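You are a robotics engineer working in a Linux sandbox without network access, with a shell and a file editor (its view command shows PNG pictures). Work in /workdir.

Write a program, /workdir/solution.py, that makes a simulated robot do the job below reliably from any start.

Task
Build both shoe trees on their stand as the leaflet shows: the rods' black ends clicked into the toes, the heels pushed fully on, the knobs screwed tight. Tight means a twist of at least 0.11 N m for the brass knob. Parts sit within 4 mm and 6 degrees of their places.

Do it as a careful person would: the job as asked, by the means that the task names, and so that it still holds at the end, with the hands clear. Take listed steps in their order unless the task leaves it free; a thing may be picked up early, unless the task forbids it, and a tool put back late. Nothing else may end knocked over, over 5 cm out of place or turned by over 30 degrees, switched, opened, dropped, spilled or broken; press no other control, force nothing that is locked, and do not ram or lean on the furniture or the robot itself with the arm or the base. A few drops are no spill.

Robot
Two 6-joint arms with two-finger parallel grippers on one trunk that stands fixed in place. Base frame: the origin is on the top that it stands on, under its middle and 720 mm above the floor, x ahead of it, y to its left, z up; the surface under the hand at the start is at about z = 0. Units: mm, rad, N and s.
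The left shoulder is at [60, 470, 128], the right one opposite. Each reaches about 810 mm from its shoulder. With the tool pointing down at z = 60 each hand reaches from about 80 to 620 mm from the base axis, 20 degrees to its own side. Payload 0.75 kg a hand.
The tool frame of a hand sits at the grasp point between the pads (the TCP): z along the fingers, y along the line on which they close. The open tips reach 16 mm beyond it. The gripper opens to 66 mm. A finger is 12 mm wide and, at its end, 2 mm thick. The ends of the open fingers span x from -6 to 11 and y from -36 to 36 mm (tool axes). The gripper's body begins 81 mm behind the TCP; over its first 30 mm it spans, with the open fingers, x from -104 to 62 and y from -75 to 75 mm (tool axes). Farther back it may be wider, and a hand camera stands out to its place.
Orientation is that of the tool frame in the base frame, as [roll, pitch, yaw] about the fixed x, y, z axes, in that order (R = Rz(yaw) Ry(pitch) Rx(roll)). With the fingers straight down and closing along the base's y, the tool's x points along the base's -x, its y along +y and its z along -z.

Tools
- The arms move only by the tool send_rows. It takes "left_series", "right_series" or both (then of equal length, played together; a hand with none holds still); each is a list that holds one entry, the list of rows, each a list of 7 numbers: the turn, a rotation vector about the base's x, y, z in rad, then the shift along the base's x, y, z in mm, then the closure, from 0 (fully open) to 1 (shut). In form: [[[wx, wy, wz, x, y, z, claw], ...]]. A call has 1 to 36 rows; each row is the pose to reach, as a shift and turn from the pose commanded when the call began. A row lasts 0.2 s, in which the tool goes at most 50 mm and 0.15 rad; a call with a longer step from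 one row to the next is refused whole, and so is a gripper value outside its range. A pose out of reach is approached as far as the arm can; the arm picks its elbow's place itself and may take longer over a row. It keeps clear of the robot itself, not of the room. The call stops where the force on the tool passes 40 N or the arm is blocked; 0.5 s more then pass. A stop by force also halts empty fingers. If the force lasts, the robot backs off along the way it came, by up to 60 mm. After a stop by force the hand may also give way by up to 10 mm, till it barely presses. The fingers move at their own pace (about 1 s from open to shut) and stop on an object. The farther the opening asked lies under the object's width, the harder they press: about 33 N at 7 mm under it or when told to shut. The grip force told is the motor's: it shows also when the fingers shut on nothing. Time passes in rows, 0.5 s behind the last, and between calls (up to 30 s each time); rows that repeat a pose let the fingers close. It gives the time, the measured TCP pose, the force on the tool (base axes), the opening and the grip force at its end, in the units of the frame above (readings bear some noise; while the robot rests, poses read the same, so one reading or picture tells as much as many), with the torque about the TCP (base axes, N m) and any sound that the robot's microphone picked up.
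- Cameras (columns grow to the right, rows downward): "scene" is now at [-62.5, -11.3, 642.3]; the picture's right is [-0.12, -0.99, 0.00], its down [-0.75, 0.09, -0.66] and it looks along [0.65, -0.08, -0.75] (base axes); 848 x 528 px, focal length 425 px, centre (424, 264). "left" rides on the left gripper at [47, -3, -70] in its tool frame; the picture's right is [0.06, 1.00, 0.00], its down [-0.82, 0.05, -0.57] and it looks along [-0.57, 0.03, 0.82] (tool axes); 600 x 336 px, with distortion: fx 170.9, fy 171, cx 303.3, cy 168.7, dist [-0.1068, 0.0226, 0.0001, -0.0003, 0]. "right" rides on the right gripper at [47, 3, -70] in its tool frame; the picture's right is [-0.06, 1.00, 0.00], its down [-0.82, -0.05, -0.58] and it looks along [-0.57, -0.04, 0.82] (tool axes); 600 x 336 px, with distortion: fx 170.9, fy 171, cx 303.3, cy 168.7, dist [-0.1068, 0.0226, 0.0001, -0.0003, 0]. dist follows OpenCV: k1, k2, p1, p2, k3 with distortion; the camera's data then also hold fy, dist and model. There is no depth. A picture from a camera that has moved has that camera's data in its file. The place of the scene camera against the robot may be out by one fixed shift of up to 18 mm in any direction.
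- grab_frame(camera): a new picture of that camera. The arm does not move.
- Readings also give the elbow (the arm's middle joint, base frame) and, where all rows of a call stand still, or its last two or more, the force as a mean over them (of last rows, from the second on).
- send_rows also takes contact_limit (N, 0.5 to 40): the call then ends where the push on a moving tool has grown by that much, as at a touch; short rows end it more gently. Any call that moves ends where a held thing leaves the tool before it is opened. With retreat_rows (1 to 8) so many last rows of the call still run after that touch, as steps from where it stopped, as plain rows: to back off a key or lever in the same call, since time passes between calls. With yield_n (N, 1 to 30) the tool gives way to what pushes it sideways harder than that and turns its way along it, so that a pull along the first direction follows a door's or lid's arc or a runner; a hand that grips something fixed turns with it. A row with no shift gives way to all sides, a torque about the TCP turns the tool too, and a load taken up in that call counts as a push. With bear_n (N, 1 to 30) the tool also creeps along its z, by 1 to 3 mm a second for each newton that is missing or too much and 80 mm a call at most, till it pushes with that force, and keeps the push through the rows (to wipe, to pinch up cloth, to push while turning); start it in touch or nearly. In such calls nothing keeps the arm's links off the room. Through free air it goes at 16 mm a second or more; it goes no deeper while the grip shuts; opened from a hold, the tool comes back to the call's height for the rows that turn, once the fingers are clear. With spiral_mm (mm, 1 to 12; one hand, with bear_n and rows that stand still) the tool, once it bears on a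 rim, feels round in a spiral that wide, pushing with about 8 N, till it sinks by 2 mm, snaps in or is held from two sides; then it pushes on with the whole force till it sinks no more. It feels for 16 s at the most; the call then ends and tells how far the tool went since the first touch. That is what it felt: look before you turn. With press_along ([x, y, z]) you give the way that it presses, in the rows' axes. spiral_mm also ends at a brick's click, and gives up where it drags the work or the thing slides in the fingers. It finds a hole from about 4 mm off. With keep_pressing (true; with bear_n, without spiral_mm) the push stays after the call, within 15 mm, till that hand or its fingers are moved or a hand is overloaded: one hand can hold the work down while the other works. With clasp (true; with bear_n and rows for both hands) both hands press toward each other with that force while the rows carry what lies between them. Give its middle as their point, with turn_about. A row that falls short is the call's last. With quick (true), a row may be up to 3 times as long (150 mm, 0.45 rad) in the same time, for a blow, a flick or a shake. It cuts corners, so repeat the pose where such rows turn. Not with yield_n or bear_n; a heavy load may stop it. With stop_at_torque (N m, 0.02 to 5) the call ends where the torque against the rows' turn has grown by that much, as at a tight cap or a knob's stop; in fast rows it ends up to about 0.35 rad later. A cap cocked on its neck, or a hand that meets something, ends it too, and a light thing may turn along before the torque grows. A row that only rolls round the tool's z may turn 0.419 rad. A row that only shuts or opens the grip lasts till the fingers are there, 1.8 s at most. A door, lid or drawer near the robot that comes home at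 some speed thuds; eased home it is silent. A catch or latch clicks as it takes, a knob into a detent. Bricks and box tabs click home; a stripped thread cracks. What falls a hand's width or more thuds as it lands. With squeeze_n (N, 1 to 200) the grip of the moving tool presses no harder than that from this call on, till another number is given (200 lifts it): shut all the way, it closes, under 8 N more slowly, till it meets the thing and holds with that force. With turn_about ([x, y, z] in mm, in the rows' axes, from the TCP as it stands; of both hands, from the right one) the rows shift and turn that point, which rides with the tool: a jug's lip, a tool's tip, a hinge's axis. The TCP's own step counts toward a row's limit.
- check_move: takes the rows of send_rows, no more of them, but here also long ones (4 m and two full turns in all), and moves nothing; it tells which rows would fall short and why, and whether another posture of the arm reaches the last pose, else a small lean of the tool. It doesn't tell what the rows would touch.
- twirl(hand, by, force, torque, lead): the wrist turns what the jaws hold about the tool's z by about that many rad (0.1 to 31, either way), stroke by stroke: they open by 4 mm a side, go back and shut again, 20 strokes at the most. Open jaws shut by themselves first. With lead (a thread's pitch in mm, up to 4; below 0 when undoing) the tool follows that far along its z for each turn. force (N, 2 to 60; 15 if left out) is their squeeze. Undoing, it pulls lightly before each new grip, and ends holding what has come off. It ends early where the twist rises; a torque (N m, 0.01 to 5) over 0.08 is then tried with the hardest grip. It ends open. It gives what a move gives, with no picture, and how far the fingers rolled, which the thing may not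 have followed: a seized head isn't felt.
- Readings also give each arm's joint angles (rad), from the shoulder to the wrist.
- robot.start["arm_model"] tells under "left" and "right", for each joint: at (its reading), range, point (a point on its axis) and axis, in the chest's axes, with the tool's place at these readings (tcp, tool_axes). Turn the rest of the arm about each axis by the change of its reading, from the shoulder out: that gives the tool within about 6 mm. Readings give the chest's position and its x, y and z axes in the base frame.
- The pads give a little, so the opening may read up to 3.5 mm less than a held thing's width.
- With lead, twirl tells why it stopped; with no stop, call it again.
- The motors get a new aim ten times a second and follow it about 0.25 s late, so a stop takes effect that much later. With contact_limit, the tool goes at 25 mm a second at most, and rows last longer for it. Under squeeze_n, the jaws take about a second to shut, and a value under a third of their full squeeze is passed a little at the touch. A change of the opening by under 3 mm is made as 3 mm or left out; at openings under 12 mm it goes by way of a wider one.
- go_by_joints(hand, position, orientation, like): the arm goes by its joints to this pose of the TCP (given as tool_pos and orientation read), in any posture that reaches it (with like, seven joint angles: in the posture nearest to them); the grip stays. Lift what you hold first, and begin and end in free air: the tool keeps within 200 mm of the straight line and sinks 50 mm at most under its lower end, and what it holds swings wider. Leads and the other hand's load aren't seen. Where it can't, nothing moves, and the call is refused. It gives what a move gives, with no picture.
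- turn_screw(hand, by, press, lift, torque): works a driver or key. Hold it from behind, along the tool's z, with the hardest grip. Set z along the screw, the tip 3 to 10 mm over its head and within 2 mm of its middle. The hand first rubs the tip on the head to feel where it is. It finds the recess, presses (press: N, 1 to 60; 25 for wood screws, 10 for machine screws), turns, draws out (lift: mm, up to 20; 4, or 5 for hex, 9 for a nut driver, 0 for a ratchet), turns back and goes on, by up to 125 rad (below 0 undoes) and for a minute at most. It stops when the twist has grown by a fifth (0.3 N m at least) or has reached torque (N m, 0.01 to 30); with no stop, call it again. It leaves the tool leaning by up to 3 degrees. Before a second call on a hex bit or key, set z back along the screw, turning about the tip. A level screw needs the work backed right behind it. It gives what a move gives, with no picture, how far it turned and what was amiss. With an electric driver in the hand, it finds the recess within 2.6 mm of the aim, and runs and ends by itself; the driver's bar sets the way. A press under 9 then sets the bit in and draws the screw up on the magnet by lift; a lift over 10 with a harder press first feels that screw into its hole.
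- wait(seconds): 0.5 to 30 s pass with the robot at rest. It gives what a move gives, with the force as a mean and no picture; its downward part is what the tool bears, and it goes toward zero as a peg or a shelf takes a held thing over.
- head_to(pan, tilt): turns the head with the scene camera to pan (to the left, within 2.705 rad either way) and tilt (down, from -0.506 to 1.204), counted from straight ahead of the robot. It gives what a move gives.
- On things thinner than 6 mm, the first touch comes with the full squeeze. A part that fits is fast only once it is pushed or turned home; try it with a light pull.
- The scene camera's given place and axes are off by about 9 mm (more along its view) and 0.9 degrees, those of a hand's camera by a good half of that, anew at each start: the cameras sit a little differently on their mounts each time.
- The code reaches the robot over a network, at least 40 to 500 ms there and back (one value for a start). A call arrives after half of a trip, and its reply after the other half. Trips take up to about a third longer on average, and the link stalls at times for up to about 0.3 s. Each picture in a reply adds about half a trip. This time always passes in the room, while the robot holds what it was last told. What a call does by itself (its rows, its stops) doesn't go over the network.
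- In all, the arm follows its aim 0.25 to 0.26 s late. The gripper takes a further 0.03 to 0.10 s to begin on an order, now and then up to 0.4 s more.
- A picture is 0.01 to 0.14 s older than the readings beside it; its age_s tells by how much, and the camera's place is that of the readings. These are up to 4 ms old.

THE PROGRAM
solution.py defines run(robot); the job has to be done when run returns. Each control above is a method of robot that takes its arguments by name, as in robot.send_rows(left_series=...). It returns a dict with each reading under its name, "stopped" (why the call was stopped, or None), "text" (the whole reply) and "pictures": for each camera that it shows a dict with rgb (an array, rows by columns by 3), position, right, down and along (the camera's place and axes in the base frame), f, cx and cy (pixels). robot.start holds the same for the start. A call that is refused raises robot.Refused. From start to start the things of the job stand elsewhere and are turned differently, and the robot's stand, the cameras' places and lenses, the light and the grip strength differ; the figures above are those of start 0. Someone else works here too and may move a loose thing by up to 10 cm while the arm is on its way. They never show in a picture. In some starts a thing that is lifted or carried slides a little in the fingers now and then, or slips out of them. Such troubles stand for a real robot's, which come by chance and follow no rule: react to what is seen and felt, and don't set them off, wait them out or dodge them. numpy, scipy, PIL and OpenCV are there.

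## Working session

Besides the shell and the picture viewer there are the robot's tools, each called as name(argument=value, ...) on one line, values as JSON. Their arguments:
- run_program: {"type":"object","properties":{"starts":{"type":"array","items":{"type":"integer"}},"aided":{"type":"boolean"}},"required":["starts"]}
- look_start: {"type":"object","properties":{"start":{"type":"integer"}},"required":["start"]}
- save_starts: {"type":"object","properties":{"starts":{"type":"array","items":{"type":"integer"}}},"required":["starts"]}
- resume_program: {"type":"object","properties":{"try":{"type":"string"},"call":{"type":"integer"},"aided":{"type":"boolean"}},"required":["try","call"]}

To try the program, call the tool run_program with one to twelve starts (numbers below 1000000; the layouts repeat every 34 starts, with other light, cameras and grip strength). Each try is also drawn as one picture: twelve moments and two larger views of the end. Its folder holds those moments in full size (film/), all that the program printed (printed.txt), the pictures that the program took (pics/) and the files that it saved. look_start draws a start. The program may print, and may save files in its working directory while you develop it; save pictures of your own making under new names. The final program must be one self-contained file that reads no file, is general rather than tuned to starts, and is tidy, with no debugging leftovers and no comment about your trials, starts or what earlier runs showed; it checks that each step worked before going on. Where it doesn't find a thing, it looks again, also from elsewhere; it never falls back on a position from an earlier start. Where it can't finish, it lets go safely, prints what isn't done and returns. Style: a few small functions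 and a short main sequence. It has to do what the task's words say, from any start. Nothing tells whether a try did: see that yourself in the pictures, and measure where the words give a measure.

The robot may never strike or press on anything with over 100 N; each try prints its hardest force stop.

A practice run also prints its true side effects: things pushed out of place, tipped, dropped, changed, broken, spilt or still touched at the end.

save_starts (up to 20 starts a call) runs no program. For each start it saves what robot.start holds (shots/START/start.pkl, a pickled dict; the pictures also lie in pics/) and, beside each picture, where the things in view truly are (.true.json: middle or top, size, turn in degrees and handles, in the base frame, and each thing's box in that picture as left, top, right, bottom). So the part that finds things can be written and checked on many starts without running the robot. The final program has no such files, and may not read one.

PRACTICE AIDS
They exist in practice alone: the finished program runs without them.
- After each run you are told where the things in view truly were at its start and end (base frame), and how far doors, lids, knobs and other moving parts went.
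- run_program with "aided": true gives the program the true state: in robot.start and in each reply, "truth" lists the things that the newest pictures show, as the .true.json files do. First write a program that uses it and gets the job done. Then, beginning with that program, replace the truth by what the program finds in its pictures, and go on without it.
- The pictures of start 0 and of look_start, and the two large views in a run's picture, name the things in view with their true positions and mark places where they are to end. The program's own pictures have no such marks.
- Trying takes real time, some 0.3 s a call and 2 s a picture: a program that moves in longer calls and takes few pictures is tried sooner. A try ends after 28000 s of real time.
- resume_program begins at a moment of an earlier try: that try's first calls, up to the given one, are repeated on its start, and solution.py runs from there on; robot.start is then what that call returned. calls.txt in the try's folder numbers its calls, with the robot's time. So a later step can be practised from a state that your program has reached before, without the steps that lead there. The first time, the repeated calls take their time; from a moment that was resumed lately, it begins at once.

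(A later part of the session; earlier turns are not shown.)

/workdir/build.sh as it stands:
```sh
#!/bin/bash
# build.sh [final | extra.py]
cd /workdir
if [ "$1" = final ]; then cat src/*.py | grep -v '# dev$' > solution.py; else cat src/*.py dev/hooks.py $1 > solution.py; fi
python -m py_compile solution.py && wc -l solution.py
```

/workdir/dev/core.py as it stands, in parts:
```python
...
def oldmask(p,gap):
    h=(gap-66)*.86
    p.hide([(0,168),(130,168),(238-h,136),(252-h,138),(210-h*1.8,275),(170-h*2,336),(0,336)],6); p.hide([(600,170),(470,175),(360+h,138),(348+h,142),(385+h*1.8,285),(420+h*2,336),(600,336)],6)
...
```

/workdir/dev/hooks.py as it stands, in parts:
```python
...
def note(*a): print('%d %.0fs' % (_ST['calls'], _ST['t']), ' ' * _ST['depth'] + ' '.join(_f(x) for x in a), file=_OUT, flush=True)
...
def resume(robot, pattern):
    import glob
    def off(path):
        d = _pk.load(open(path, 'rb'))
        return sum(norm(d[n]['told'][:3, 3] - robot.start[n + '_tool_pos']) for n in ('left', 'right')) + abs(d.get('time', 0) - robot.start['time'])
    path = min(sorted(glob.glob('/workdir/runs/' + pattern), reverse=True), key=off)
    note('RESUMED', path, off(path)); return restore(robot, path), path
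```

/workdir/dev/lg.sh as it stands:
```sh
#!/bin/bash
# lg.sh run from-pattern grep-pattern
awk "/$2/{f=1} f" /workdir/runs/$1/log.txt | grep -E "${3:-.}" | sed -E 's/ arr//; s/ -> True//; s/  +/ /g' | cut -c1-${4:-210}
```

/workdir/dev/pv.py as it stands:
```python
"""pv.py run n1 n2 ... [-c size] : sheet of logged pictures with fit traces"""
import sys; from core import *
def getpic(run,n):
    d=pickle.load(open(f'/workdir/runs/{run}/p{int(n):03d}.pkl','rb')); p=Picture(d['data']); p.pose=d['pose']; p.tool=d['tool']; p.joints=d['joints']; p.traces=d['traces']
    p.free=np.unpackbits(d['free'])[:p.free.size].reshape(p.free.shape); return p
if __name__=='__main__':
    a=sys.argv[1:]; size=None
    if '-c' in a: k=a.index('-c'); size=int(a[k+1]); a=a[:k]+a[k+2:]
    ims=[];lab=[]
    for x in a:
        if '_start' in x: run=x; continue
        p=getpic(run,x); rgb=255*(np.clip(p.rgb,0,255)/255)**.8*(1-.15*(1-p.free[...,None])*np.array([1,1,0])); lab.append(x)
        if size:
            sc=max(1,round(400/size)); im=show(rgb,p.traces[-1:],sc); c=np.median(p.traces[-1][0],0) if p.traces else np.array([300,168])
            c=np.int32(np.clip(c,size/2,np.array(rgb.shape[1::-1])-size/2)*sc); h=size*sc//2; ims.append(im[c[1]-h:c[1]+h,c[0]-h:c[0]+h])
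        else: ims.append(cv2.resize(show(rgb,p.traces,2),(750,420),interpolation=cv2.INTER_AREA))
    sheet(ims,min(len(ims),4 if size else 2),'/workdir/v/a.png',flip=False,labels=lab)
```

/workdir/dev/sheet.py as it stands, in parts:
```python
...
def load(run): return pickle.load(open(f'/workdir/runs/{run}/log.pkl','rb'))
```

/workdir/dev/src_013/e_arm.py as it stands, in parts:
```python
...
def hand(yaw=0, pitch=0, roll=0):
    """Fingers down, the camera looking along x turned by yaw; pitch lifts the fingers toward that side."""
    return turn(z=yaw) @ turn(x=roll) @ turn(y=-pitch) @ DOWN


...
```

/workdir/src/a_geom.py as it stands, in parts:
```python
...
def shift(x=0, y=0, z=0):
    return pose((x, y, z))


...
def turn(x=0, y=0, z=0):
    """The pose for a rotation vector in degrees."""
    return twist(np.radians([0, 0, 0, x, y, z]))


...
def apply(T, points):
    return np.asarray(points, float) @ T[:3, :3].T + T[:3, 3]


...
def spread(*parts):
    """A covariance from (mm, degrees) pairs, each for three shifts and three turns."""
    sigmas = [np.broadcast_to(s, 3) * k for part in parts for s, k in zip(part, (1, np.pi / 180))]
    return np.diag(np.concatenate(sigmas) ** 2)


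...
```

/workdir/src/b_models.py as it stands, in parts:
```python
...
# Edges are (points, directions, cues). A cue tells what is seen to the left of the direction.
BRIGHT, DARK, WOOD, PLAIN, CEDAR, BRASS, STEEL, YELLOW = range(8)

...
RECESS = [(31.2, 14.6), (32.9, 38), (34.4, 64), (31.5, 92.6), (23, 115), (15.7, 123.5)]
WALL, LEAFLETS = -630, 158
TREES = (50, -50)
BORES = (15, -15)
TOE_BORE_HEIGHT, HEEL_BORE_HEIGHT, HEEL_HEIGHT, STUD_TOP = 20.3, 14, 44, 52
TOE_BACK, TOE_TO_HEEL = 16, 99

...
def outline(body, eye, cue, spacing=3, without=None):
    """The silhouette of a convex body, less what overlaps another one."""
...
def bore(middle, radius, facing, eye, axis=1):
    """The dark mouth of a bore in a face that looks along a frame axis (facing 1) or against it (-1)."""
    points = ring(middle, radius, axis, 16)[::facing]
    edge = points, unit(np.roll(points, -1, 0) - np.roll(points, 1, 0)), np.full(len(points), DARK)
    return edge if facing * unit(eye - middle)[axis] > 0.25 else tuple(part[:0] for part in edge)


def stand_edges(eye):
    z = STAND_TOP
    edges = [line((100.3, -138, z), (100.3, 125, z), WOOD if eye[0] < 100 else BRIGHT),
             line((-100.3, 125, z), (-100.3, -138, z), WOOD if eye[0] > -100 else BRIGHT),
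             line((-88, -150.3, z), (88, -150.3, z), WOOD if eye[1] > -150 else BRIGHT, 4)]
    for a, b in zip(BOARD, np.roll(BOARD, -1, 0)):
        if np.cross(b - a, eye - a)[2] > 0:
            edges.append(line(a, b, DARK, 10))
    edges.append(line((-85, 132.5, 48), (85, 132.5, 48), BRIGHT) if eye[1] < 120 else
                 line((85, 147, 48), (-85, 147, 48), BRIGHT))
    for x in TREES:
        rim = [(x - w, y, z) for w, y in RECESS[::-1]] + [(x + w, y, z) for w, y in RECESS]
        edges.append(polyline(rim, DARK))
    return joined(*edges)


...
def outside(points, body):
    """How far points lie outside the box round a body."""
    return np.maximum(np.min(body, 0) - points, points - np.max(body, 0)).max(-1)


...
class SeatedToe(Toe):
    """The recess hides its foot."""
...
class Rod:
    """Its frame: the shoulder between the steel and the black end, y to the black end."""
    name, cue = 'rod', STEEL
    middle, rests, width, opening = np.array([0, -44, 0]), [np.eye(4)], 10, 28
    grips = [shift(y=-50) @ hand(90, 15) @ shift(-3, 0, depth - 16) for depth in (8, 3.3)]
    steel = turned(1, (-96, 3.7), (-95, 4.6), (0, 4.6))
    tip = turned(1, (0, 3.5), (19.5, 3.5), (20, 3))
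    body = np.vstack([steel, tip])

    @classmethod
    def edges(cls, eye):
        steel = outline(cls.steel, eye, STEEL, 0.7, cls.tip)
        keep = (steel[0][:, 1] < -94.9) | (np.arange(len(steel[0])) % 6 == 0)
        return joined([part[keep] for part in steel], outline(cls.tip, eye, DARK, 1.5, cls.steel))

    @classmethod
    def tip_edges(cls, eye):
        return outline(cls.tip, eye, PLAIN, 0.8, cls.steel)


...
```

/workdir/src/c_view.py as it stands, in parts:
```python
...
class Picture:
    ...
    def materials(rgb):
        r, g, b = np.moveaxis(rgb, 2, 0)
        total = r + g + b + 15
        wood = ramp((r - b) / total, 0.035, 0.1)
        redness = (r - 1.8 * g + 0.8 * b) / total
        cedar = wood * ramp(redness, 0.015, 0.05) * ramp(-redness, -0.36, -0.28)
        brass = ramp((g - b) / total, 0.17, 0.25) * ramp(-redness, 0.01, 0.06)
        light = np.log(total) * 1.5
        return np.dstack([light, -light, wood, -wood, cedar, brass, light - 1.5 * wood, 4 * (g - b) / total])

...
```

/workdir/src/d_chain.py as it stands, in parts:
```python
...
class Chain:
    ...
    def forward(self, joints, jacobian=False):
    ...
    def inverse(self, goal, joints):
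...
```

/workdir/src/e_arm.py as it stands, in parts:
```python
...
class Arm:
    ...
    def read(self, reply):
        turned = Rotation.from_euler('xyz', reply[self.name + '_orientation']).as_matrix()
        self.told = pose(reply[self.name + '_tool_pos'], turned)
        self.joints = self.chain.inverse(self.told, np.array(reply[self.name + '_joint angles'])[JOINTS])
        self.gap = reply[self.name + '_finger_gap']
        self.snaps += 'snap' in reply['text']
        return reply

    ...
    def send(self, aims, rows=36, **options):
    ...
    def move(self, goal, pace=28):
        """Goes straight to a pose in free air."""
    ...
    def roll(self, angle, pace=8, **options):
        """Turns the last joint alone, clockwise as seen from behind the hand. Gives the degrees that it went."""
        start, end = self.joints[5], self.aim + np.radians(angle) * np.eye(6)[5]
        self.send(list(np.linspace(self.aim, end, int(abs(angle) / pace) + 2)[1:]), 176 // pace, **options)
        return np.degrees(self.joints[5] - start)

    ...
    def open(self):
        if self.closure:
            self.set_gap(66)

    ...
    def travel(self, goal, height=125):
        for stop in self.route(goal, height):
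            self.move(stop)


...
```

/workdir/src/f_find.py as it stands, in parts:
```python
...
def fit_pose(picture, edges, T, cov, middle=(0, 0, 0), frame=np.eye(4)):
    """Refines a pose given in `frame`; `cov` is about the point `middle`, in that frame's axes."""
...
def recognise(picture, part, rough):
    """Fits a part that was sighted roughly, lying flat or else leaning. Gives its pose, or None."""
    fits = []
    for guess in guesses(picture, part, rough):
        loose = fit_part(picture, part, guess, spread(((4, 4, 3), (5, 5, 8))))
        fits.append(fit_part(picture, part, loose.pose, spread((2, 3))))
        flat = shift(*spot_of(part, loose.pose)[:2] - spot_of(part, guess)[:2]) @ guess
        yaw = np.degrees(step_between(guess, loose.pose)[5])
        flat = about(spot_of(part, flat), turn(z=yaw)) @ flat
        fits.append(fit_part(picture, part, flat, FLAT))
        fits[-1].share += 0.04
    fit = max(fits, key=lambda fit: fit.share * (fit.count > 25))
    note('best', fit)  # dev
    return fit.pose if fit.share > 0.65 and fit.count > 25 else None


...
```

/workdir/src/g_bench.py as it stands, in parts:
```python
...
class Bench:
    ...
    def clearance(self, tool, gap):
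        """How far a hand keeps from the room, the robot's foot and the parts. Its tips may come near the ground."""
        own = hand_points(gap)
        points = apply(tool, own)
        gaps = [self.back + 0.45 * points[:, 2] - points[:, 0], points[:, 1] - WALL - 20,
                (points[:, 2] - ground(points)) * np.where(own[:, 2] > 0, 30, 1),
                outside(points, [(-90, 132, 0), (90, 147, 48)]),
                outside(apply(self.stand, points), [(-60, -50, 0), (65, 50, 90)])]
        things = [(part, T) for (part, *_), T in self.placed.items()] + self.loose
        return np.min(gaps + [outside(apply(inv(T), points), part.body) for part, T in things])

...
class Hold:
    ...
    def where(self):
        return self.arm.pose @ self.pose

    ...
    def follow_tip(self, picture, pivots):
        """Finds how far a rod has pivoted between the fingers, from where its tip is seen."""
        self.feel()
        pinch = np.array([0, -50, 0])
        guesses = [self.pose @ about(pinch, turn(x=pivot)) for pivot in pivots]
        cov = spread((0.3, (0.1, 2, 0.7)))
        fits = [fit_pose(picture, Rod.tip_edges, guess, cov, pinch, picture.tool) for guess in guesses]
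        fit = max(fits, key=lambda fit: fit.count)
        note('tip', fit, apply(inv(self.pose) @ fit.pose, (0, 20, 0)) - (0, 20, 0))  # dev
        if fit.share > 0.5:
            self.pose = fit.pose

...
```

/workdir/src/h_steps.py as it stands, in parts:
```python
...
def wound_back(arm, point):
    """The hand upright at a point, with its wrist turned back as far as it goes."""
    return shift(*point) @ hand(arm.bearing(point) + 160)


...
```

View /workdir/v/a.png

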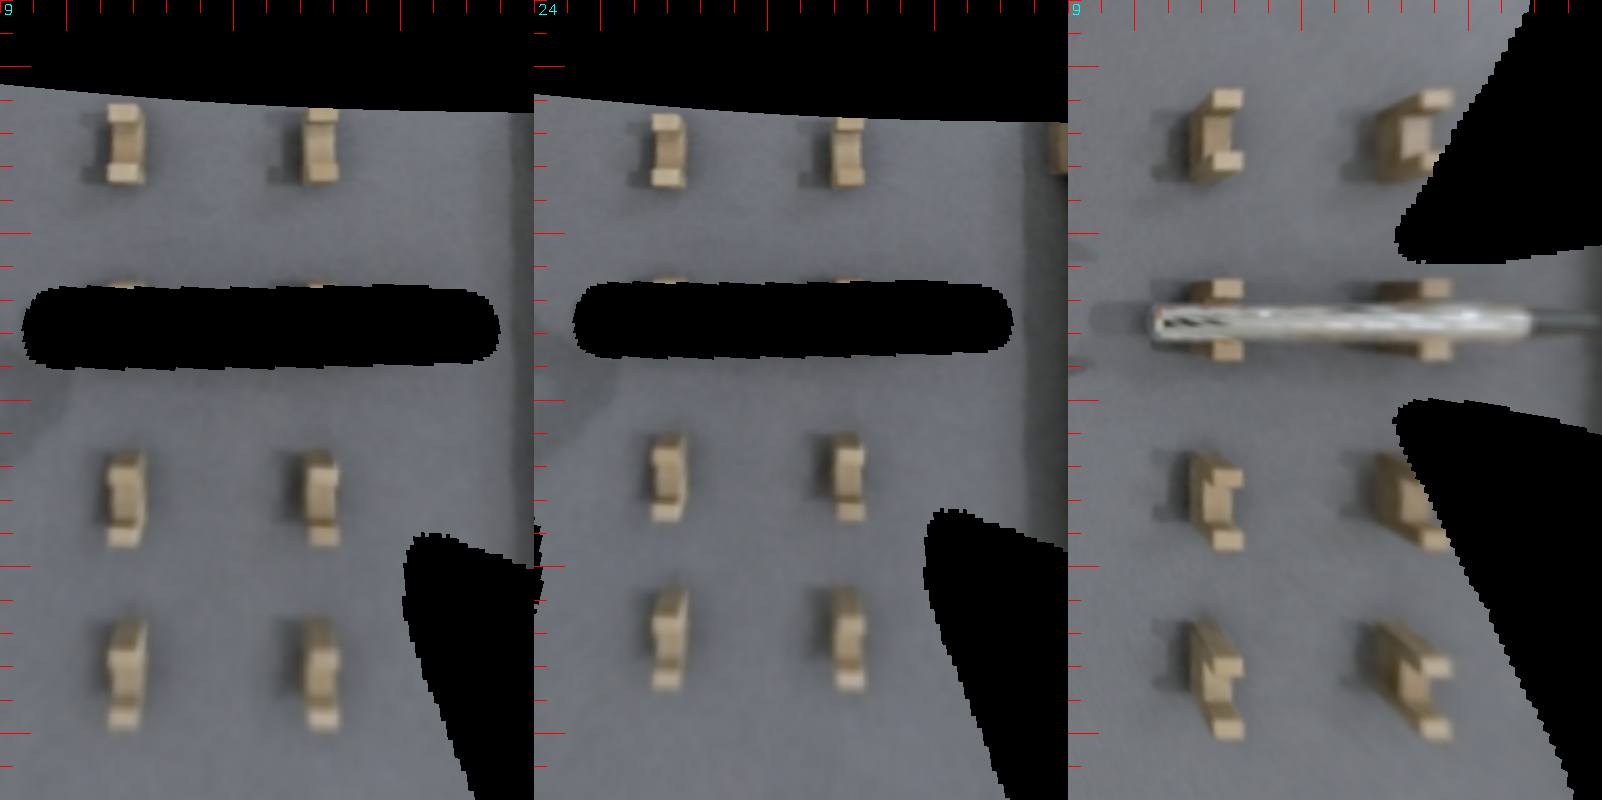

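```bash
cd /workdir; for s in 1 2 3 5 11 16 27 28; do echo -n "$s: "; grep "set_gap right 0 " runs/020_start$s/log.txt | awk '{print $NF}' | sort -n | sed -n '3p'; done; for s in 1 27; do dev/lg.sh 020_start$s "CHECKPOINT 5" "STROKE|STOP" 230 | head -14; done; grep -n "go_by_joints" -r dev/*.py runs/*/calls.txt | head -3
```

```text
1: 25.50
2: 29.80
3: 24.10
5: 28.70
11: 32.40
16: 21.50
27: 32.50
28: 24.00
631 1367s STROKE 319.84 [-0.8 -1. 2. ] [-9.90 -10.80 -5.80] [0.3, -0.33, 0.08] 20.20
646 1406s STROKE 319.77 [-1.6 1.8 5.2] [-8.70 -8.80 -4.70] [0.14, -0.21, 0.1] 20.50
658 1442s STROKE 319.79 [-1.4 0.5 4. ] [-11.40 -11.20 -5.40] [0.35, -0.29, 0.03] 21.80
667 1473s STROKE 319.85 [-1.4 0.4 3.2] [-7.90 -8.70 -3.80] [0.14, -0.14, 0.05] 21.80
680 1510s STROKE 319.88 [-1.3 0.2 5.7] [-11.90 -12.30 -5.60] [0.24, -0.27, 0.05] 21.80
692 1542s # send_rows {'stop_at_torque': 0.16} STOP stopped in row 18 (right hand): the torque grew by the amount asked; the commanded pose is now the measured one []
692 1542s STROKE 254.05 [-2.4 0.5 1.7] [0.60 2.80 -0.10] [-0.16, 0.15, -0.01] 21.80
705 1562s # send_rows {'stop_at_torque': 0.16} STOP stopped in row 3 (right hand): the torque grew by the amount asked; the commanded pose is now the measured one []
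705 1562s STROKE 7.20 [-0.5 0.4 -0.6] [-2.60 -3.00 1.10] [0.0, 0.16, -0.07] 21.80
854 1861s STROKE 319.04 [-0.2 -0.2 -0.7] [2.90 4.30 -1.20] [-0.1, 0.08, 0.03] 20.20
871 1899s STROKE 319.14 [ 0.3 0.3 -1.1] [0.60 0.70 -2.20] [0.0, -0.03, 0.06] 20.50
881 1932s STROKE 319.09 [ 0.5 0.3 -0.5] [7.00 10.20 2.80] [-0.33, 0.28, 0.04] 21.80
898 1972s STROKE 318.74 [0.7 0.9 0. ] [4.10 6.60 1.80] [-0.29, 0.08, 0.05] 21.80
908 2004s STROKE 319.00 [ 1.2 1.3 -0.4] [3.40 3.60 -0.70] [0.12, -0.05, 0.02] 21.80
640 1425s STROKE 319.50 [-0.7 0.4 -0.7] [2.40 2.40 0.20] [-0.16, 0.3, 0.01] 20.30
650 1458s STROKE 319.84 [-1. 1.5 1.8] [-9.20 -9.30 0.90] [0.22, -0.03, 0.04] 21.20
662 1492s STROKE 319.52 [-0.6 0.3 0.3] [0.60 1.30 -0.10] [-0.22, 0.3, 0.01] 21.50
671 1523s STROKE 319.83 [-1.4 0.8 1. ] [-3.30 -3.10 0.10] [0.02, -0.24, 0.11] 21.50
682 1556s STROKE 319.33 [-1.2 1.2 1.4] [-7.00 -6.30 -0.40] [0.13, -0.3, 0.09] 21.80
692 1588s # send_rows {'stop_at_torque': 0.16} STOP stopped in row 24 (right hand): the torque grew by the amount asked; the commanded pose is now the measured one []
692 1588s STROKE 276.89 [-1.9 0.7 0.7] [1.10 0.80 0.30] [-0.11, 0.24, -0.03] 21.50
701 1606s # send_rows {'stop_at_torque': 0.16} STOP stopped in row 4 (right hand): the torque grew by the amount asked; the commanded pose is now the measured one []
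701 1606s STROKE 6.97 [-1.6 0.3 1.7] [0.50 -0.30 -0.40] [0.08, 0.07, -0.08] 21.50
835 1909s STROKE 318.91 [0.7 0.5 1.1] [4.80 7.40 2.00] [-0.36, 0.26, 0.03] 20.00
844 1940s STROKE 319.44 [0. 0.6 0.7] [4.70 7.20 2.90] [-0.31, 0.22, 0.07] 21.80
854 1972s STROKE 319.38 [0.1 1.5 1.4] [2.40 5.30 -0.90] [-0.17, 0.07, 0.08] 21.50
863 2003s STROKE 318.85 [0.1 0.6 1.8] [3.30 6.00 -0.20] [-0.31, 0.17, 0.05] 21.80
872 2034s STROKE 319.12 [0. 0.6 2.1] [5.70 7.10 0.90] [-0.28, 0.27, 0.03] 21.50
```

```bash
cd /workdir; cat > dev/x6.py <<'E'
def dip(arm):
    T = arm.chain.forward(arm.aim)
    aims = [arm.chain.inverse(shift(z=z) @ T, arm.aim) for z in (10, 20, 25, 20, 14, 8, 3, 0, 0)]
    arm.send(aims)
    return arm.told
def cone(arm, label):
    a = dip(arm); arm.roll(180); b = dip(arm); arm.roll(-180); c = dip(arm)
    note(label, 'eps mrad', 500 * (a[:3, 2] / 2 + c[:3, 2] / 2 - b[:3, 2]), 'repeat', 1000 * (a[:3, 2] - c[:3, 2]), 'pos', b[:3, 3] - a[:3, 3], 'aim-q', 1000 * (arm.aim - arm.joints), 'sag', 1000 * arm.sag)
def sync(arm):
    T = arm.chain.forward(arm.aim); t = _ST['t']; q = arm.joints
    r = arm.read(arm.robot.go_by_joints(hand=arm.name, position=T[:3, 3].tolist(), orientation=Rotation.from_matrix(T[:3, :3]).as_euler('xyz').tolist(), like=np.insert(arm.aim, 2, 0).tolist()))
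    note('sync', r['text'][:60], _ST['t'] - t, 'dq', 1000 * (arm.joints - q), 'aim-q', 1000 * (arm.aim - arm.joints))
def dev_run(robot):
    bench, path = resume(robot, '020_start5/cp_*.pkl')
    arm = bench.right
    goal = wound_back(arm, np.array([50, -83, 170.]))
    arm.travel(goal)
    cone(arm, 'as is')
    sync(arm); cone(arm, 'synced')
    for k in range(2):
        arm.send([arm.chain.inverse(shift(-5 * j, 0, -3 * j) @ arm.chain.forward(arm.aim), arm.aim) for j in range(1, 9)], contact_limit=0.5)
        arm.move(goal); cone(arm, 'after stop')
        sync(arm); cone(arm, 'synced')
        arm.move(shift(z=30) @ goal); arm.move(goal); cone(arm, 'moved')
E
./build.sh dev/x6.py
```

```text
1811 solution.py
```

resume_program(try="020_start5", call=717)

```text
start 5: the program ran to its end; ended at 1952 s after 70 calls; force stops 0; side effects: none; picture: runs/021_start5/film.png
truly, at the start (base frame, mm): cedar toe piece middle [288.0, 282.0, 35.0], turned -5.0 degrees; cedar heel piece middle [213.0, -298.0, 35.0], turned 92.0 degrees; cedar toe piece middle [402.0, 282.0, 35.0], turned 5.0 degrees; cedar heel piece middle [348.0, -443.0, 26.0], turned 151.0 degrees; steel rod middle [271.0, -217.0, 23.0], turned 0.0 degrees; steel rod middle [321.0, -217.0, 23.0], turned 0.0 degrees; brass knob middle [186.0, 332.0, 11.0], turned -88.0 degrees; steel rod middle [371.0, -217.0, 23.0], turned 0.0 degrees; steel rod middle [421.0, -217.0, 23.0], turned 0.0 degrees; brass knob middle [468.0, 415.0, 20.0], turned -33.0 degrees; shoe tree stand middle [345.0, 25.0, 29.0], turned -90.0 degrees; grey work board middle [345.0, 25.0, 12.0], turned -90.0 degrees; yellow football shirt middle [627.0, 35.0, 35.0], its own corners (two of the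 hem, then the upper outer ends) [[546.0, 39.0, 2.0], [622.0, 58.0, 1.0], [643.0, -63.0, 1.0], [566.0, 108.0, 3.0]], the middle of its top edge [719.0, -18.0, 2.0], 17% lying open; leaflet middle [616.0, 398.0, 133.0], turned -90.0 degrees; leaflet middle [619.0, -360.0, 133.0], turned -90.0 degrees
truly, at the end (base frame, mm): cedar toe piece middle [288.0, 95.0, 52.0], turned 1.0 degrees; cedar heel piece middle [391.0, -61.0, 58.0], turned -90.0 degrees; cedar toe piece middle [389.0, 96.0, 52.0], turned 1.0 degrees; cedar heel piece middle [293.0, -60.0, 58.0], turned -88.0 degrees; steel rod middle [306.0, 1.0, 46.0], turned 1.0 degrees; steel rod middle [276.0, 0.0, 46.0], turned 1.0 degrees; brass knob middle [391.0, -61.0, 92.0], turned 177.0 degrees; steel rod middle [405.0, 1.0, 46.0], turned 1.0 degrees; steel rod middle [375.0, 1.0, 46.0], turned 1.0 degrees; brass knob middle [463.0, 414.0, 20.0], turned -33.0 degrees; shoe tree stand middle [339.0, 23.0, 29.0], turned -90.0 degrees; grey work board middle [340.0, 23.0, 12.0], turned -90.0 degrees; yellow football shirt middle [627.0, 35.0, 35.0], its own corners (two of the hem, then the upper outer ends) [[546.0, 39.0, 2.0], [622.0, 58.0, 1.0], [643.0, -63.0, 1.0], [566.0, 108.0, 3.0]], the middle of its top edge [719.0, -18.0, 2.0], 17% lying open; leaflet middle [619.0, -360.0, 133.0], turned -90.0 degrees; leaflet middle [616.0, 398.0, 133.0], turned -90.0 degrees
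```

```bash
cd /workdir; dev/lg.sh 021_start5 RESUMED "eps|sync|#" 230;  for s in 16; do dev/lg.sh 020_start$s "CHECKPOINT 5" "STROKE|STOP" 150 | head -20; done
```

```text
10 1790s as is eps mrad [-21.7 -15.3 -1.2] repeat [ 0.6 2.7 -0. ] pos [ 1. -0.3 4.4] aim-q [ 0.7 -63.2 50.5 -8.1 -53.6 -2.8] sag [ 1.2 -9.7 30. -8.9 -29.7 -4.3]
11 1791s # go_by_joints {'hand': 'right', 'position': [393.0040182952382, -62.24878635204567, 197.77359353443666], 'orientation': [3.1312586392028567, -0.08422500679358702, 0.5601589175419337], 'like': [0.9008586024224177, 0.58687
11 1791s sync time: 1791.1
18 1812s synced eps mrad [-0.4 -0.8 -0. ] repeat [-4.8 -5.2 -0.3] pos [-0.3 -0.2 4. ] aim-q [ -0.4 -33.9 -10.6 1. 4.7 0.5] sag [ 1.2 -9.7 30. -8.9 -29.7 -4.3]
19 1813s # send_rows {'contact_limit': 0.5} STOP stopped in row 2 (right hand): the force on the tool changed by as much as was asked; the commanded pose now lies on the row's line, as far along as the tool got []
27 1835s after stop eps mrad [25.1 30.6 -1.2] repeat [ 2.2 9.7 -0.1] pos [-0.5 1.9 -9.1] aim-q [ -1.5 -22.1 22.6 3.5 -9.8 2.8] sag [ 0.8 15.5 -9.3 -5.7 15.9 2.5]
28 1836s # go_by_joints {'hand': 'right', 'position': [391.8032477484317, -58.321972872523006, 163.53652747151062], 'orientation': [3.1063929282344196, -0.025760833626560897, 0.5652975889396179], 'like': [0.908746042048598, 0.6439
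28 1836s sync time: 1836.5
35 1858s synced eps mrad [-0.3 -1.4 0. ] repeat [0.2 0.1 0. ] pos [ 0.2 0. -0.9] aim-q [ 0.2 -24. -3.1 1.1 -0.5 0.9] sag [ 0.8 15.5 -9.3 -5.7 15.9 2.5]
44 1882s moved eps mrad [-2.4 -2.4 0. ] repeat [ -6.8 -10.2 0.1] pos [0. 0.6 6.2] aim-q [ -0.4 -36.6 -1.9 -0. 0.2 0.5] sag [ 0.2 -9.3 -9.1 -1.3 12.4 1.3]
45 1883s # send_rows {'contact_limit': 0.5} STOP stopped in row 2 (right hand): the force on the tool changed by as much as was asked; the commanded pose now lies on the row's line, as far along as the tool got []
53 1906s after stop eps mrad [18.2 27.5 -0.1] repeat [-3.9 -1.3 -0.2] pos [-0.1 0.2 -1. ] aim-q [ -2.1 -30.5 23.3 0.1 -7. 2.4] sag [ 0.4 0.8 10.4 0.7 9.7 0.8]
54 1907s # go_by_joints {'hand': 'right', 'position': [391.70817693831515, -63.88888668239703, 196.32543755460333], 'orientation': [3.1210271353962495, -0.06038491362841625, 0.5505735770850828], 'like': [0.9016984123199525, 0.6036
54 1907s sync time: 1906.8
61 1928s synced eps mrad [-0.1 -1.3 0. ] repeat [1.5 3.4 0. ] pos [-0.2 -0.5 -1.7] aim-q [ -0.7 -39.3 1.8 2.2 -3. 1.6] sag [ 0.4 0.8 10.4 0.7 9.7 0.8]
70 1952s moved eps mrad [-1.4 -1.8 0. ] repeat [-6.8 -7.7 0.1] pos [ 0. -0.1 5.6] aim-q [ 0.6 -36.4 -3.8 1.2 1.2 -1. ] sag [ 0.8 -7.5 -13.2 1.7 18.9 -1.1]
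620 1328s STROKE 319.46 [ 1.6 -0.3 -0.8] [7.80 7.90 0.00] [-0.17, 0.32, 0.03] 20.70
630 1362s STROKE 319.54 [ 0.2 -0.1 -0.4] [0.00 -0.40 -2.90] [0.27, -0.13, 0.06] 21.80
646 1402s STROKE 319.29 [ 0.5 -0.5 -0.7] [-3.10 -3.90 -3.80] [0.05, -0.2, 0.09] 21.80
658 1438s STROKE 319.24 [ 0.1 -0.6 -0.2] [0.60 -0.40 -2.70] [-0.01, -0.08, 0.08] 22.10
675 1477s STROKE 319.68 [-0.5 0.6 0.7] [-9.20 -9.10 -6.10] [0.26, -0.18, 0.08] 21.80
687 1510s # send_rows {'stop_at_torque': 0.16} STOP stopped in row 18 (right hand): the torque grew by the amount asked; the commanded pose is now the
687 1510s STROKE 254.60 [-1.2 0.6 0.3] [-3.00 -3.10 -1.30] [0.03, -0.05, -0.06] 22.10
703 1534s # send_rows {'stop_at_torque': 0.16} STOP stopped in row 3 (right hand): the torque grew by the amount asked; the commanded pose is now the 
703 1534s STROKE 4.58 [-0.3 -0.2 -1.3] [-2.80 -2.80 -0.40] [-0.13, 0.21, -0.08] 21.80
881 1909s STROKE 319.09 [ 0.9 -0.6 -0.7] [5.60 7.30 2.50] [-0.33, 0.26, 0.02] 20.40
890 1941s STROKE 318.88 [0.1 0.4 0.9] [7.90 11.10 5.30] [-0.15, 0.19, 0.02] 21.80
901 1975s STROKE 318.90 [0.2 0.4 0.1] [3.70 6.10 1.70] [-0.22, 0.22, 0.01] 21.80
911 2008s STROKE 319.16 [ 1.1 -0. -0.6] [5.80 7.10 0.60] [-0.23, 0.29, 0.01] 22.10
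927 2048s STROKE 319.04 [ 0.2 0.9 -1. ] [6.90 9.00 0.90] [-0.24, 0.23, 0.01] 21.80
938 2084s # send_rows {'stop_at_torque': 0.16} STOP stopped in row 24 (right hand): the torque grew by the amount asked; the commanded pose is now the
938 2084s STROKE 281.14 [ 0.1 -1.3 0.3] [-0.40 -0.60 -1.10] [-0.07, -0.06, -0.02] 21.80
954 2108s # send_rows {'stop_at_torque': 0.16} STOP stopped in row 4 (right hand): the torque grew by the amount asked; the commanded pose is now the 
954 2108s STROKE 7.24 [-1.8 -0. 0.2] [-1.70 -1.50 0.40] [0.05, -0.07, -0.04] 21.80
```

```bash
cd /workdir/dev; cat > t37.py <<'E'
from pv import *
import re
for s in (1,2,3,5,11,16,27,28):
    run=f'020_start{s}'; L=open(f'/workdir/runs/{run}/log.txt').read().split('\n'); out=[]; seen=set()
    for l in L:
        m=re.search(r'> insert_rod +(-?\d+) (-?\d+)',l)
        if m: x,side=int(m[1]),int(m[2]); act=True
        if 'mount_heel' in l: break
        m=re.search(r'fit_part pic(\d+) SeatedToe.*-> Fit\(([\d.]+) n\d+ <(\S+) (\S+) (\S+) \| h(\S+)',l)
        if m and 'x' in dir() and m[1] not in seen and locals().get('act'):
            seen.add(m[1]); act=False
            p=getpic(run,m[1]); p.free[:]=1; oldmask(p,66)
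            toe=shift(float(m[3]),float(m[4]),float(m[5]))@turn(z=float(m[6]))
            r=[]
            for b in BORES:
                place=toe@shift(b,0,TOE_BORE_HEIGHT)
                f=fit_pose(p,lambda eye:outline(Rod.steel,eye,STEEL,2),place,spread(((.7,.1,.5),(1.5,.1,1.5))))
                g=fit_pose(p,lambda eye:bore(np.zeros(3),3.6,-1,eye),place,spread(((1,.1,1),.01)))
                r.append('%.2f/%.2f'%(f.share,g.share))
            out.append('p%s%s %s'%(m[1],'*' if side<0 else ' ',' '.join(r)))
    print(s,' | '.join(out)); act=False
E
python t37.py
```

```text
1 p42  0.06/1.00 0.11/1.00 | p49* 0.75/0.19 0.17/1.00 | p57  0.11/1.00 0.04/1.00 | p64* 0.82/0.19 0.07/1.00
2 p42  0.21/1.00 0.06/1.00 | p57* 0.87/0.31 0.08/1.00 | p65  0.23/1.00 0.06/1.00 | p83  0.19/1.00 0.08/1.00 | p98* 0.82/0.19 0.04/1.00
3 p42  0.17/1.00 0.02/1.00 | p60  0.17/1.00 0.04/1.00 | p78  0.16/1.00 0.01/1.00 | p84  0.15/1.00 0.01/1.00 | p89  0.16/1.00 0.04/1.00 | p95  0.19/1.00 0.02/1.00 | p99  0.17/1.00 0.06/1.00
5 p48  0.02/1.00 0.10/1.00 | p66  0.00/1.00 0.11/1.00 | p75* 0.78/0.25 0.16/1.00 | p83  0.12/1.00 0.17/1.00 | p90* 0.82/0.12 0.17/1.00
11 p42  0.03/1.00 0.08/1.00 | p57* 0.76/0.38 0.11/1.00 | p73  0.11/1.00 0.12/1.00 | p86* 0.84/0.06 0.08/1.00 | p91* 0.81/0.12 0.04/1.00
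16 p42  0.14/1.00 0.02/1.00 | p55* 0.74/0.06 0.04/1.00 | p63  0.20/1.00 0.01/1.00 | p72* 0.85/0.12 0.05/1.00
27 p51  0.12/1.00 0.04/1.00 | p62* 0.81/0.31 0.11/1.00 | p74  0.24/1.00 0.05/1.00 | p83* 0.93/0.31 0.08/1.00
28 p42  0.13/1.00 0.04/1.00 | p60  0.14/1.00 0.06/1.00 | p69* 0.74/0.25 0.05/1.00 | p75* 0.84/0.25 0.06/1.00 | p81* 0.81/0.25 0.08/1.00 | p87* 0.68/0.19 0.07/1.00 | p93* 0.85/0.12 0.06/1.00 | p98* 0.82/0.25 0.11/1.00 | p104* 0.72/0.19 0.11/1.00
```

```bash
cd /workdir; cp -r src dev/src_020; cat > /tmp/ed.py <<'E'
import re
def sub(f,a,b,n=1):
    p='/workdir/src/'+f; s=open(p).read()
    assert s.count(a)>=1,(f,a)
    assert n==0 or s.count(a)==n,(f,a,s.count(a))
    open(p,'w').write(s.replace(a,b))
def between(f,a,b,new):
    p='/workdir/src/'+f; s=open(p).read(); i=s.index(a); j=s.index(b,i)
    open(p,'w').write(s[:i]+new+s[j:])
E
cat > /tmp/e1.py <<'E'
exec(open('/tmp/ed.py').read())
B,C,E_,F,G,H='b_models.py','c_view.py','e_arm.py','f_find.py','g_bench.py','h_steps.py'
sub(B,'CEDAR, BRASS, STEEL, YELLOW = range(8)','CEDAR, BRASS, STEEL, YELLOW, PINE = range(9)')
sub(B,'WOOD if eye','PINE if eye',3)
sub(C,"        return np.dstack([light, -light, wood, -wood, cedar, brass, light - 1.5 * wood, 4 * (g - b) / total])",
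      "        steel, yellow = light - 1.5 * wood, 4 * (g - b) / total\n        return np.dstack([light, -light, wood, -wood, cedar, brass, steel, yellow, light + wood])")
sub(B,'TOE_BACK, TOE_TO_HEEL = 16, 99','TOE_BACK, TOE_TO_HEEL = 16, 96.5')
sub(B,"WALL, LEAFLETS =","FENCE = [(-90, 132, 0), (90, 147, 48)]\nCRADLES = [[(x - 11, y - 4, 0), (x + 11, y + 4, 24)] for x in (-75, -25, 25, 75) for y in (-280, -226)]\nWALL, LEAFLETS =")
sub(B,"    grips = [shift(y=-50) @ hand(90, 15) @ shift(-3, 0, depth - 16) for depth in (8, 3.3)]",
      "    grips = [shift(y=y) @ hand(90, 15) @ shift(-3, 0, depth - 16) for depth in (8, 3.3) for y in (-50, -40, -60)]")
sub(F,'fits[-1].share += 0.04','fits[-1].share += 0.15')
sub(G,"                outside(points, [(-90, 132, 0), (90, 147, 48)]),\n","                *(outside(points, box) for box in (FENCE, *CRADLES)),\n")
sub(G,"pinch = np.array([0, -50, 0])","pinch = apply(inv(self.pose), (3, 0, 8)) * (0, 1, 0)")
E
python /tmp/e1.py; cd dev; cat > t38.py <<'E'
from pv import *
import re
def old_edges(eye):
    p,d,c=stand_edges(eye); return p,d,np.where(c==PINE,WOOD,c)
for s in (2,3,11,27):
    run=f'020_start{s}'; L=open(f'/workdir/runs/{run}/log.txt').read().split('\n')
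    import glob
    for f in sorted(glob.glob(f'/workdir/runs/{run}/p*.pkl')):
        d=pickle.load(open(f,'rb')); n=int(f[-7:-4])
        if d['cam']=='scene' or n<24 or len(d['traces'])!=1 or len(d['traces'][0][0])<110: continue
        p=getpic(run,n); cov=spread(((6, 6, 0.2), (0.05, 0.05, 1)))
        a,b=[fit_pose(p,e,np.eye(4),cov) for e in (old_edges,stand_edges)]
        if max(a.share,b.share)<.5: continue
        tr=[t for t in (d['truth']['things'] if isinstance(d['truth'],dict) else d['truth']) if 'stand' in t['name']]
        print(s,n,'%.2f %.2f'%(a.share,b.share),a.x[:2].round(1),b.x[:2].round(1),tr[0]['centre'] if tr else '')
E
python t38.py
```

```text
2 32 0.92 0.92 [-0.1  0.1] [-0.1  0.1] [345.0, -25.0, 29.0]
2 41 0.91 0.98 [-0.  -2.9] [-0.  -0.1] [345.0, -25.0, 29.0]
2 64 0.91 0.98 [-0.9 -1.1] [-0.9  1.8] [344.0, -26.0, 29.0]
2 82 0.91 0.98 [-0.9  0.2] [-0.9  3.1] [343.0, -26.0, 29.0]
2 107 0.91 0.97 [-0.9  2.9] [-0.9  3. ] [341.0, -26.0, 29.0]
2 119 0.91 0.98 [-0.7 -2.8] [-0.7  0.1] [341.0, -26.0, 29.0]
2 131 0.92 0.98 [-1.  3.] [-1.  3.] [340.0, -26.0, 29.0]
2 148 1.00 1.00 [-0.4 -0.2] [-0.4 -0.2] [340.0, -26.0, 29.0]
2 157 0.91 1.00 [ 0.6 -2.7] [0.6 0.4] [340.0, -26.0, 29.0]
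2 159 0.93 0.99 [-0.1  3.1] [-0.1  3.1] [340.0, -26.0, 29.0]
2 161 0.93 0.99 [0.1 0. ] [0.1 0.1] [340.0, -26.0, 29.0]
2 163 0.91 1.00 [-0.3 -3.1] [-0.2 -0.1] [340.0, -26.0, 29.0]
2 177 0.99 0.99 [-0.4  3.2] [-0.4  3.2] [340.0, -26.0, 29.0]
2 186 0.91 0.98 [ 0.7 -3.1] [ 0.7 -0.1] [340.0, -25.0, 29.0]
2 188 0.92 0.99 [-0.   3.1] [-0.   3.1] [340.0, -25.0, 29.0]
2 190 0.93 0.99 [-0.2  0. ] [-0.2  0.1] [340.0, -25.0, 29.0]
2 192 0.91 0.98 [ 0.2 -3. ] [ 0.2 -0.1] [340.0, -25.0, 29.0]
2 194 0.92 1.00 [ 0.1 -0.1] [0.1 2.7] [340.0, -25.0, 29.0]
2 196 0.94 1.00 [-0.2  3.2] [-0.2  3.2] [340.0, -25.0, 29.0]
3 32 0.92 0.92 [-0.2 -0.1] [-0.2 -0.1] [345.0, -25.0, 29.0]
3 41 0.87 0.97 [ 0.3 -0.1] [0.3 0. ] [345.0, -25.0, 29.0]
3 59 0.88 0.97 [-0.9 -3.8] [-0.9 -1.3] [344.0, -26.0, 29.0]
3 77 0.87 0.98 [-1.   1.7] [-1.   1.8] [343.0, -27.0, 29.0]
3 83 0.85 0.98 [-0.7 -0.7] [-0.7  0.1] [342.0, -27.0, 29.0]
3 88 0.89 0.97 [-0.5  0.2] [-0.5  0.3] [342.0, -28.0, 29.0]
3 94 0.89 0.98 [-0.1 -0.1] [-0.1 -0.1] [341.0, -28.0, 29.0]
3 98 0.81 0.97 [-0.1 -0.9] [-0.1  0.4] [341.0, -28.0, 29.0]
11 32 0.92 0.92 [ 0.2 -0.3] [ 0.2 -0.3] [345.0, -25.0, 29.0]
11 41 0.88 0.98 [ 0.1 -2.3] [0.1 0.5] [345.0, -25.0, 29.0]
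11 72 0.88 0.96 [-1.3 -0.9] [-1.3  1.9] [343.0, -26.0, 29.0]
11 90 0.88 0.98 [-0.3 -0.7] [-0.3  2.2] [343.0, -26.0, 29.0]
11 98 0.90 0.97 [-0.3  0.2] [-0.3  3.3] [343.0, -26.0, 29.0]
11 110 0.88 0.98 [-0.4 -0.2] [-0.4  2.6] [342.0, -27.0, 29.0]
11 114 1.00 1.00 [1.1 0. ] [1.1 0. ] [342.0, -26.0, 29.0]
11 122 0.86 0.97 [-1.2  0.5] [-1.1  3.4] [341.0, -26.0, 29.0]
11 136 1.00 1.00 [-0.5  2.7] [-0.5  2.7] [341.0, -26.0, 29.0]
11 138 0.89 0.97 [ 0.5 -2.6] [0.5 0.2] [341.0, -26.0, 29.0]
11 147 0.90 0.98 [0.7 0. ] [0.7 2.9] [341.0, -26.0, 29.0]
11 149 0.86 0.95 [-0.6  0.6] [-0.6  3. ] [341.0, -26.0, 29.0]
11 151 0.85 0.97 [ 0.4 -0.1] [0.4 2.7] [341.0, -26.0, 29.0]
11 153 0.90 0.98 [ 0.  -0.1] [0.1 2.7] [341.0, -26.0, 29.0]
11 175 0.99 0.99 [-0.4  2.1] [-0.4  2.1] [341.0, -26.0, 29.0]
11 177 0.89 0.99 [ 0.4 -2.3] [0.4 0.6] [341.0, -26.0, 29.0]
11 179 0.91 0.99 [-0.  -0.1] [-0.   2.9] [341.0, -26.0, 29.0]
11 181 0.91 0.99 [0.2 0.2] [0.2 3.1] [341.0, -26.0, 29.0]
11 190 0.91 1.00 [ 0.  -0.1] [0.1 2.9] [341.0, -26.0, 29.0]
11 192 0.90 0.99 [-0.2  0.3] [-0.2  3. ] [341.0, -26.0, 29.0]
11 194 0.90 0.98 [ 0.1 -0.5] [0.1 2.6] [341.0, -26.0, 29.0]
11 196 0.91 0.98 [0.  0.2] [0.1 3.1] [341.0, -26.0, 29.0]
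11 198 0.89 0.96 [-0.3  0.1] [-0.2  2.9] [341.0, -26.0, 29.0]
27 32 0.92 0.92 [ 0.1 -0. ] [ 0.1 -0. ] [345.0, -25.0, 29.0]
27 41 0.92 0.92 [-0. -0.] [-0. -0.] [345.0, -25.0, 29.0]
27 50 0.91 0.99 [ 0.1 -0. ] [0.1 0. ] [345.0, -25.0, 29.0]
27 73 0.87 0.97 [-1.4 -0.7] [-1.4 -0.6] [343.0, -26.0, 29.0]
27 92 0.90 0.98 [-1.3  0.1] [-1.3  0.1] [342.0, -26.0, 29.0]
27 104 0.87 0.99 [-0.5 -2.7] [-0.5 -0.5] [341.0, -26.0, 29.0]
27 116 0.88 0.96 [-0.6  2.5] [-0.6  2.6] [341.0, -26.0, 29.0]
27 130 0.99 0.99 [0.4 0.5] [0.4 0.5] [341.0, -26.0, 29.0]
27 139 0.92 0.97 [-0.5 -0.3] [-0.5 -0.3] [341.0, -26.0, 29.0]
27 141 0.91 0.98 [ 0.2 -0.1] [ 0.2 -0. ] [341.0, -26.0, 29.0]
27 143 0.91 0.98 [-0.  -0.1] [-0.1 -0.1] [341.0, -26.0, 29.0]
27 145 0.92 0.99 [-0.1  0.2] [-0.1  0.3] [341.0, -26.0, 29.0]
27 159 1.00 1.00 [0.8 0.2] [0.8 0.2] [341.0, -26.0, 29.0]
27 169 0.90 0.97 [-0.5 -0.1] [-0.5 -0.1] [341.0, -26.0, 29.0]
27 171 0.93 0.99 [-0.3 -0.2] [-0.3 -0.2] [341.0, -26.0, 29.0]
27 173 0.93 0.99 [0.2 0.3] [0.2 0.3] [341.0, -26.0, 29.0]
27 175 0.94 0.99 [0.  0.1] [0.  0.1] [341.0, -26.0, 29.0]
27 177 0.92 0.99 [ 0.1 -0.6] [ 0.1 -0.5] [341.0, -26.0, 29.0]
```

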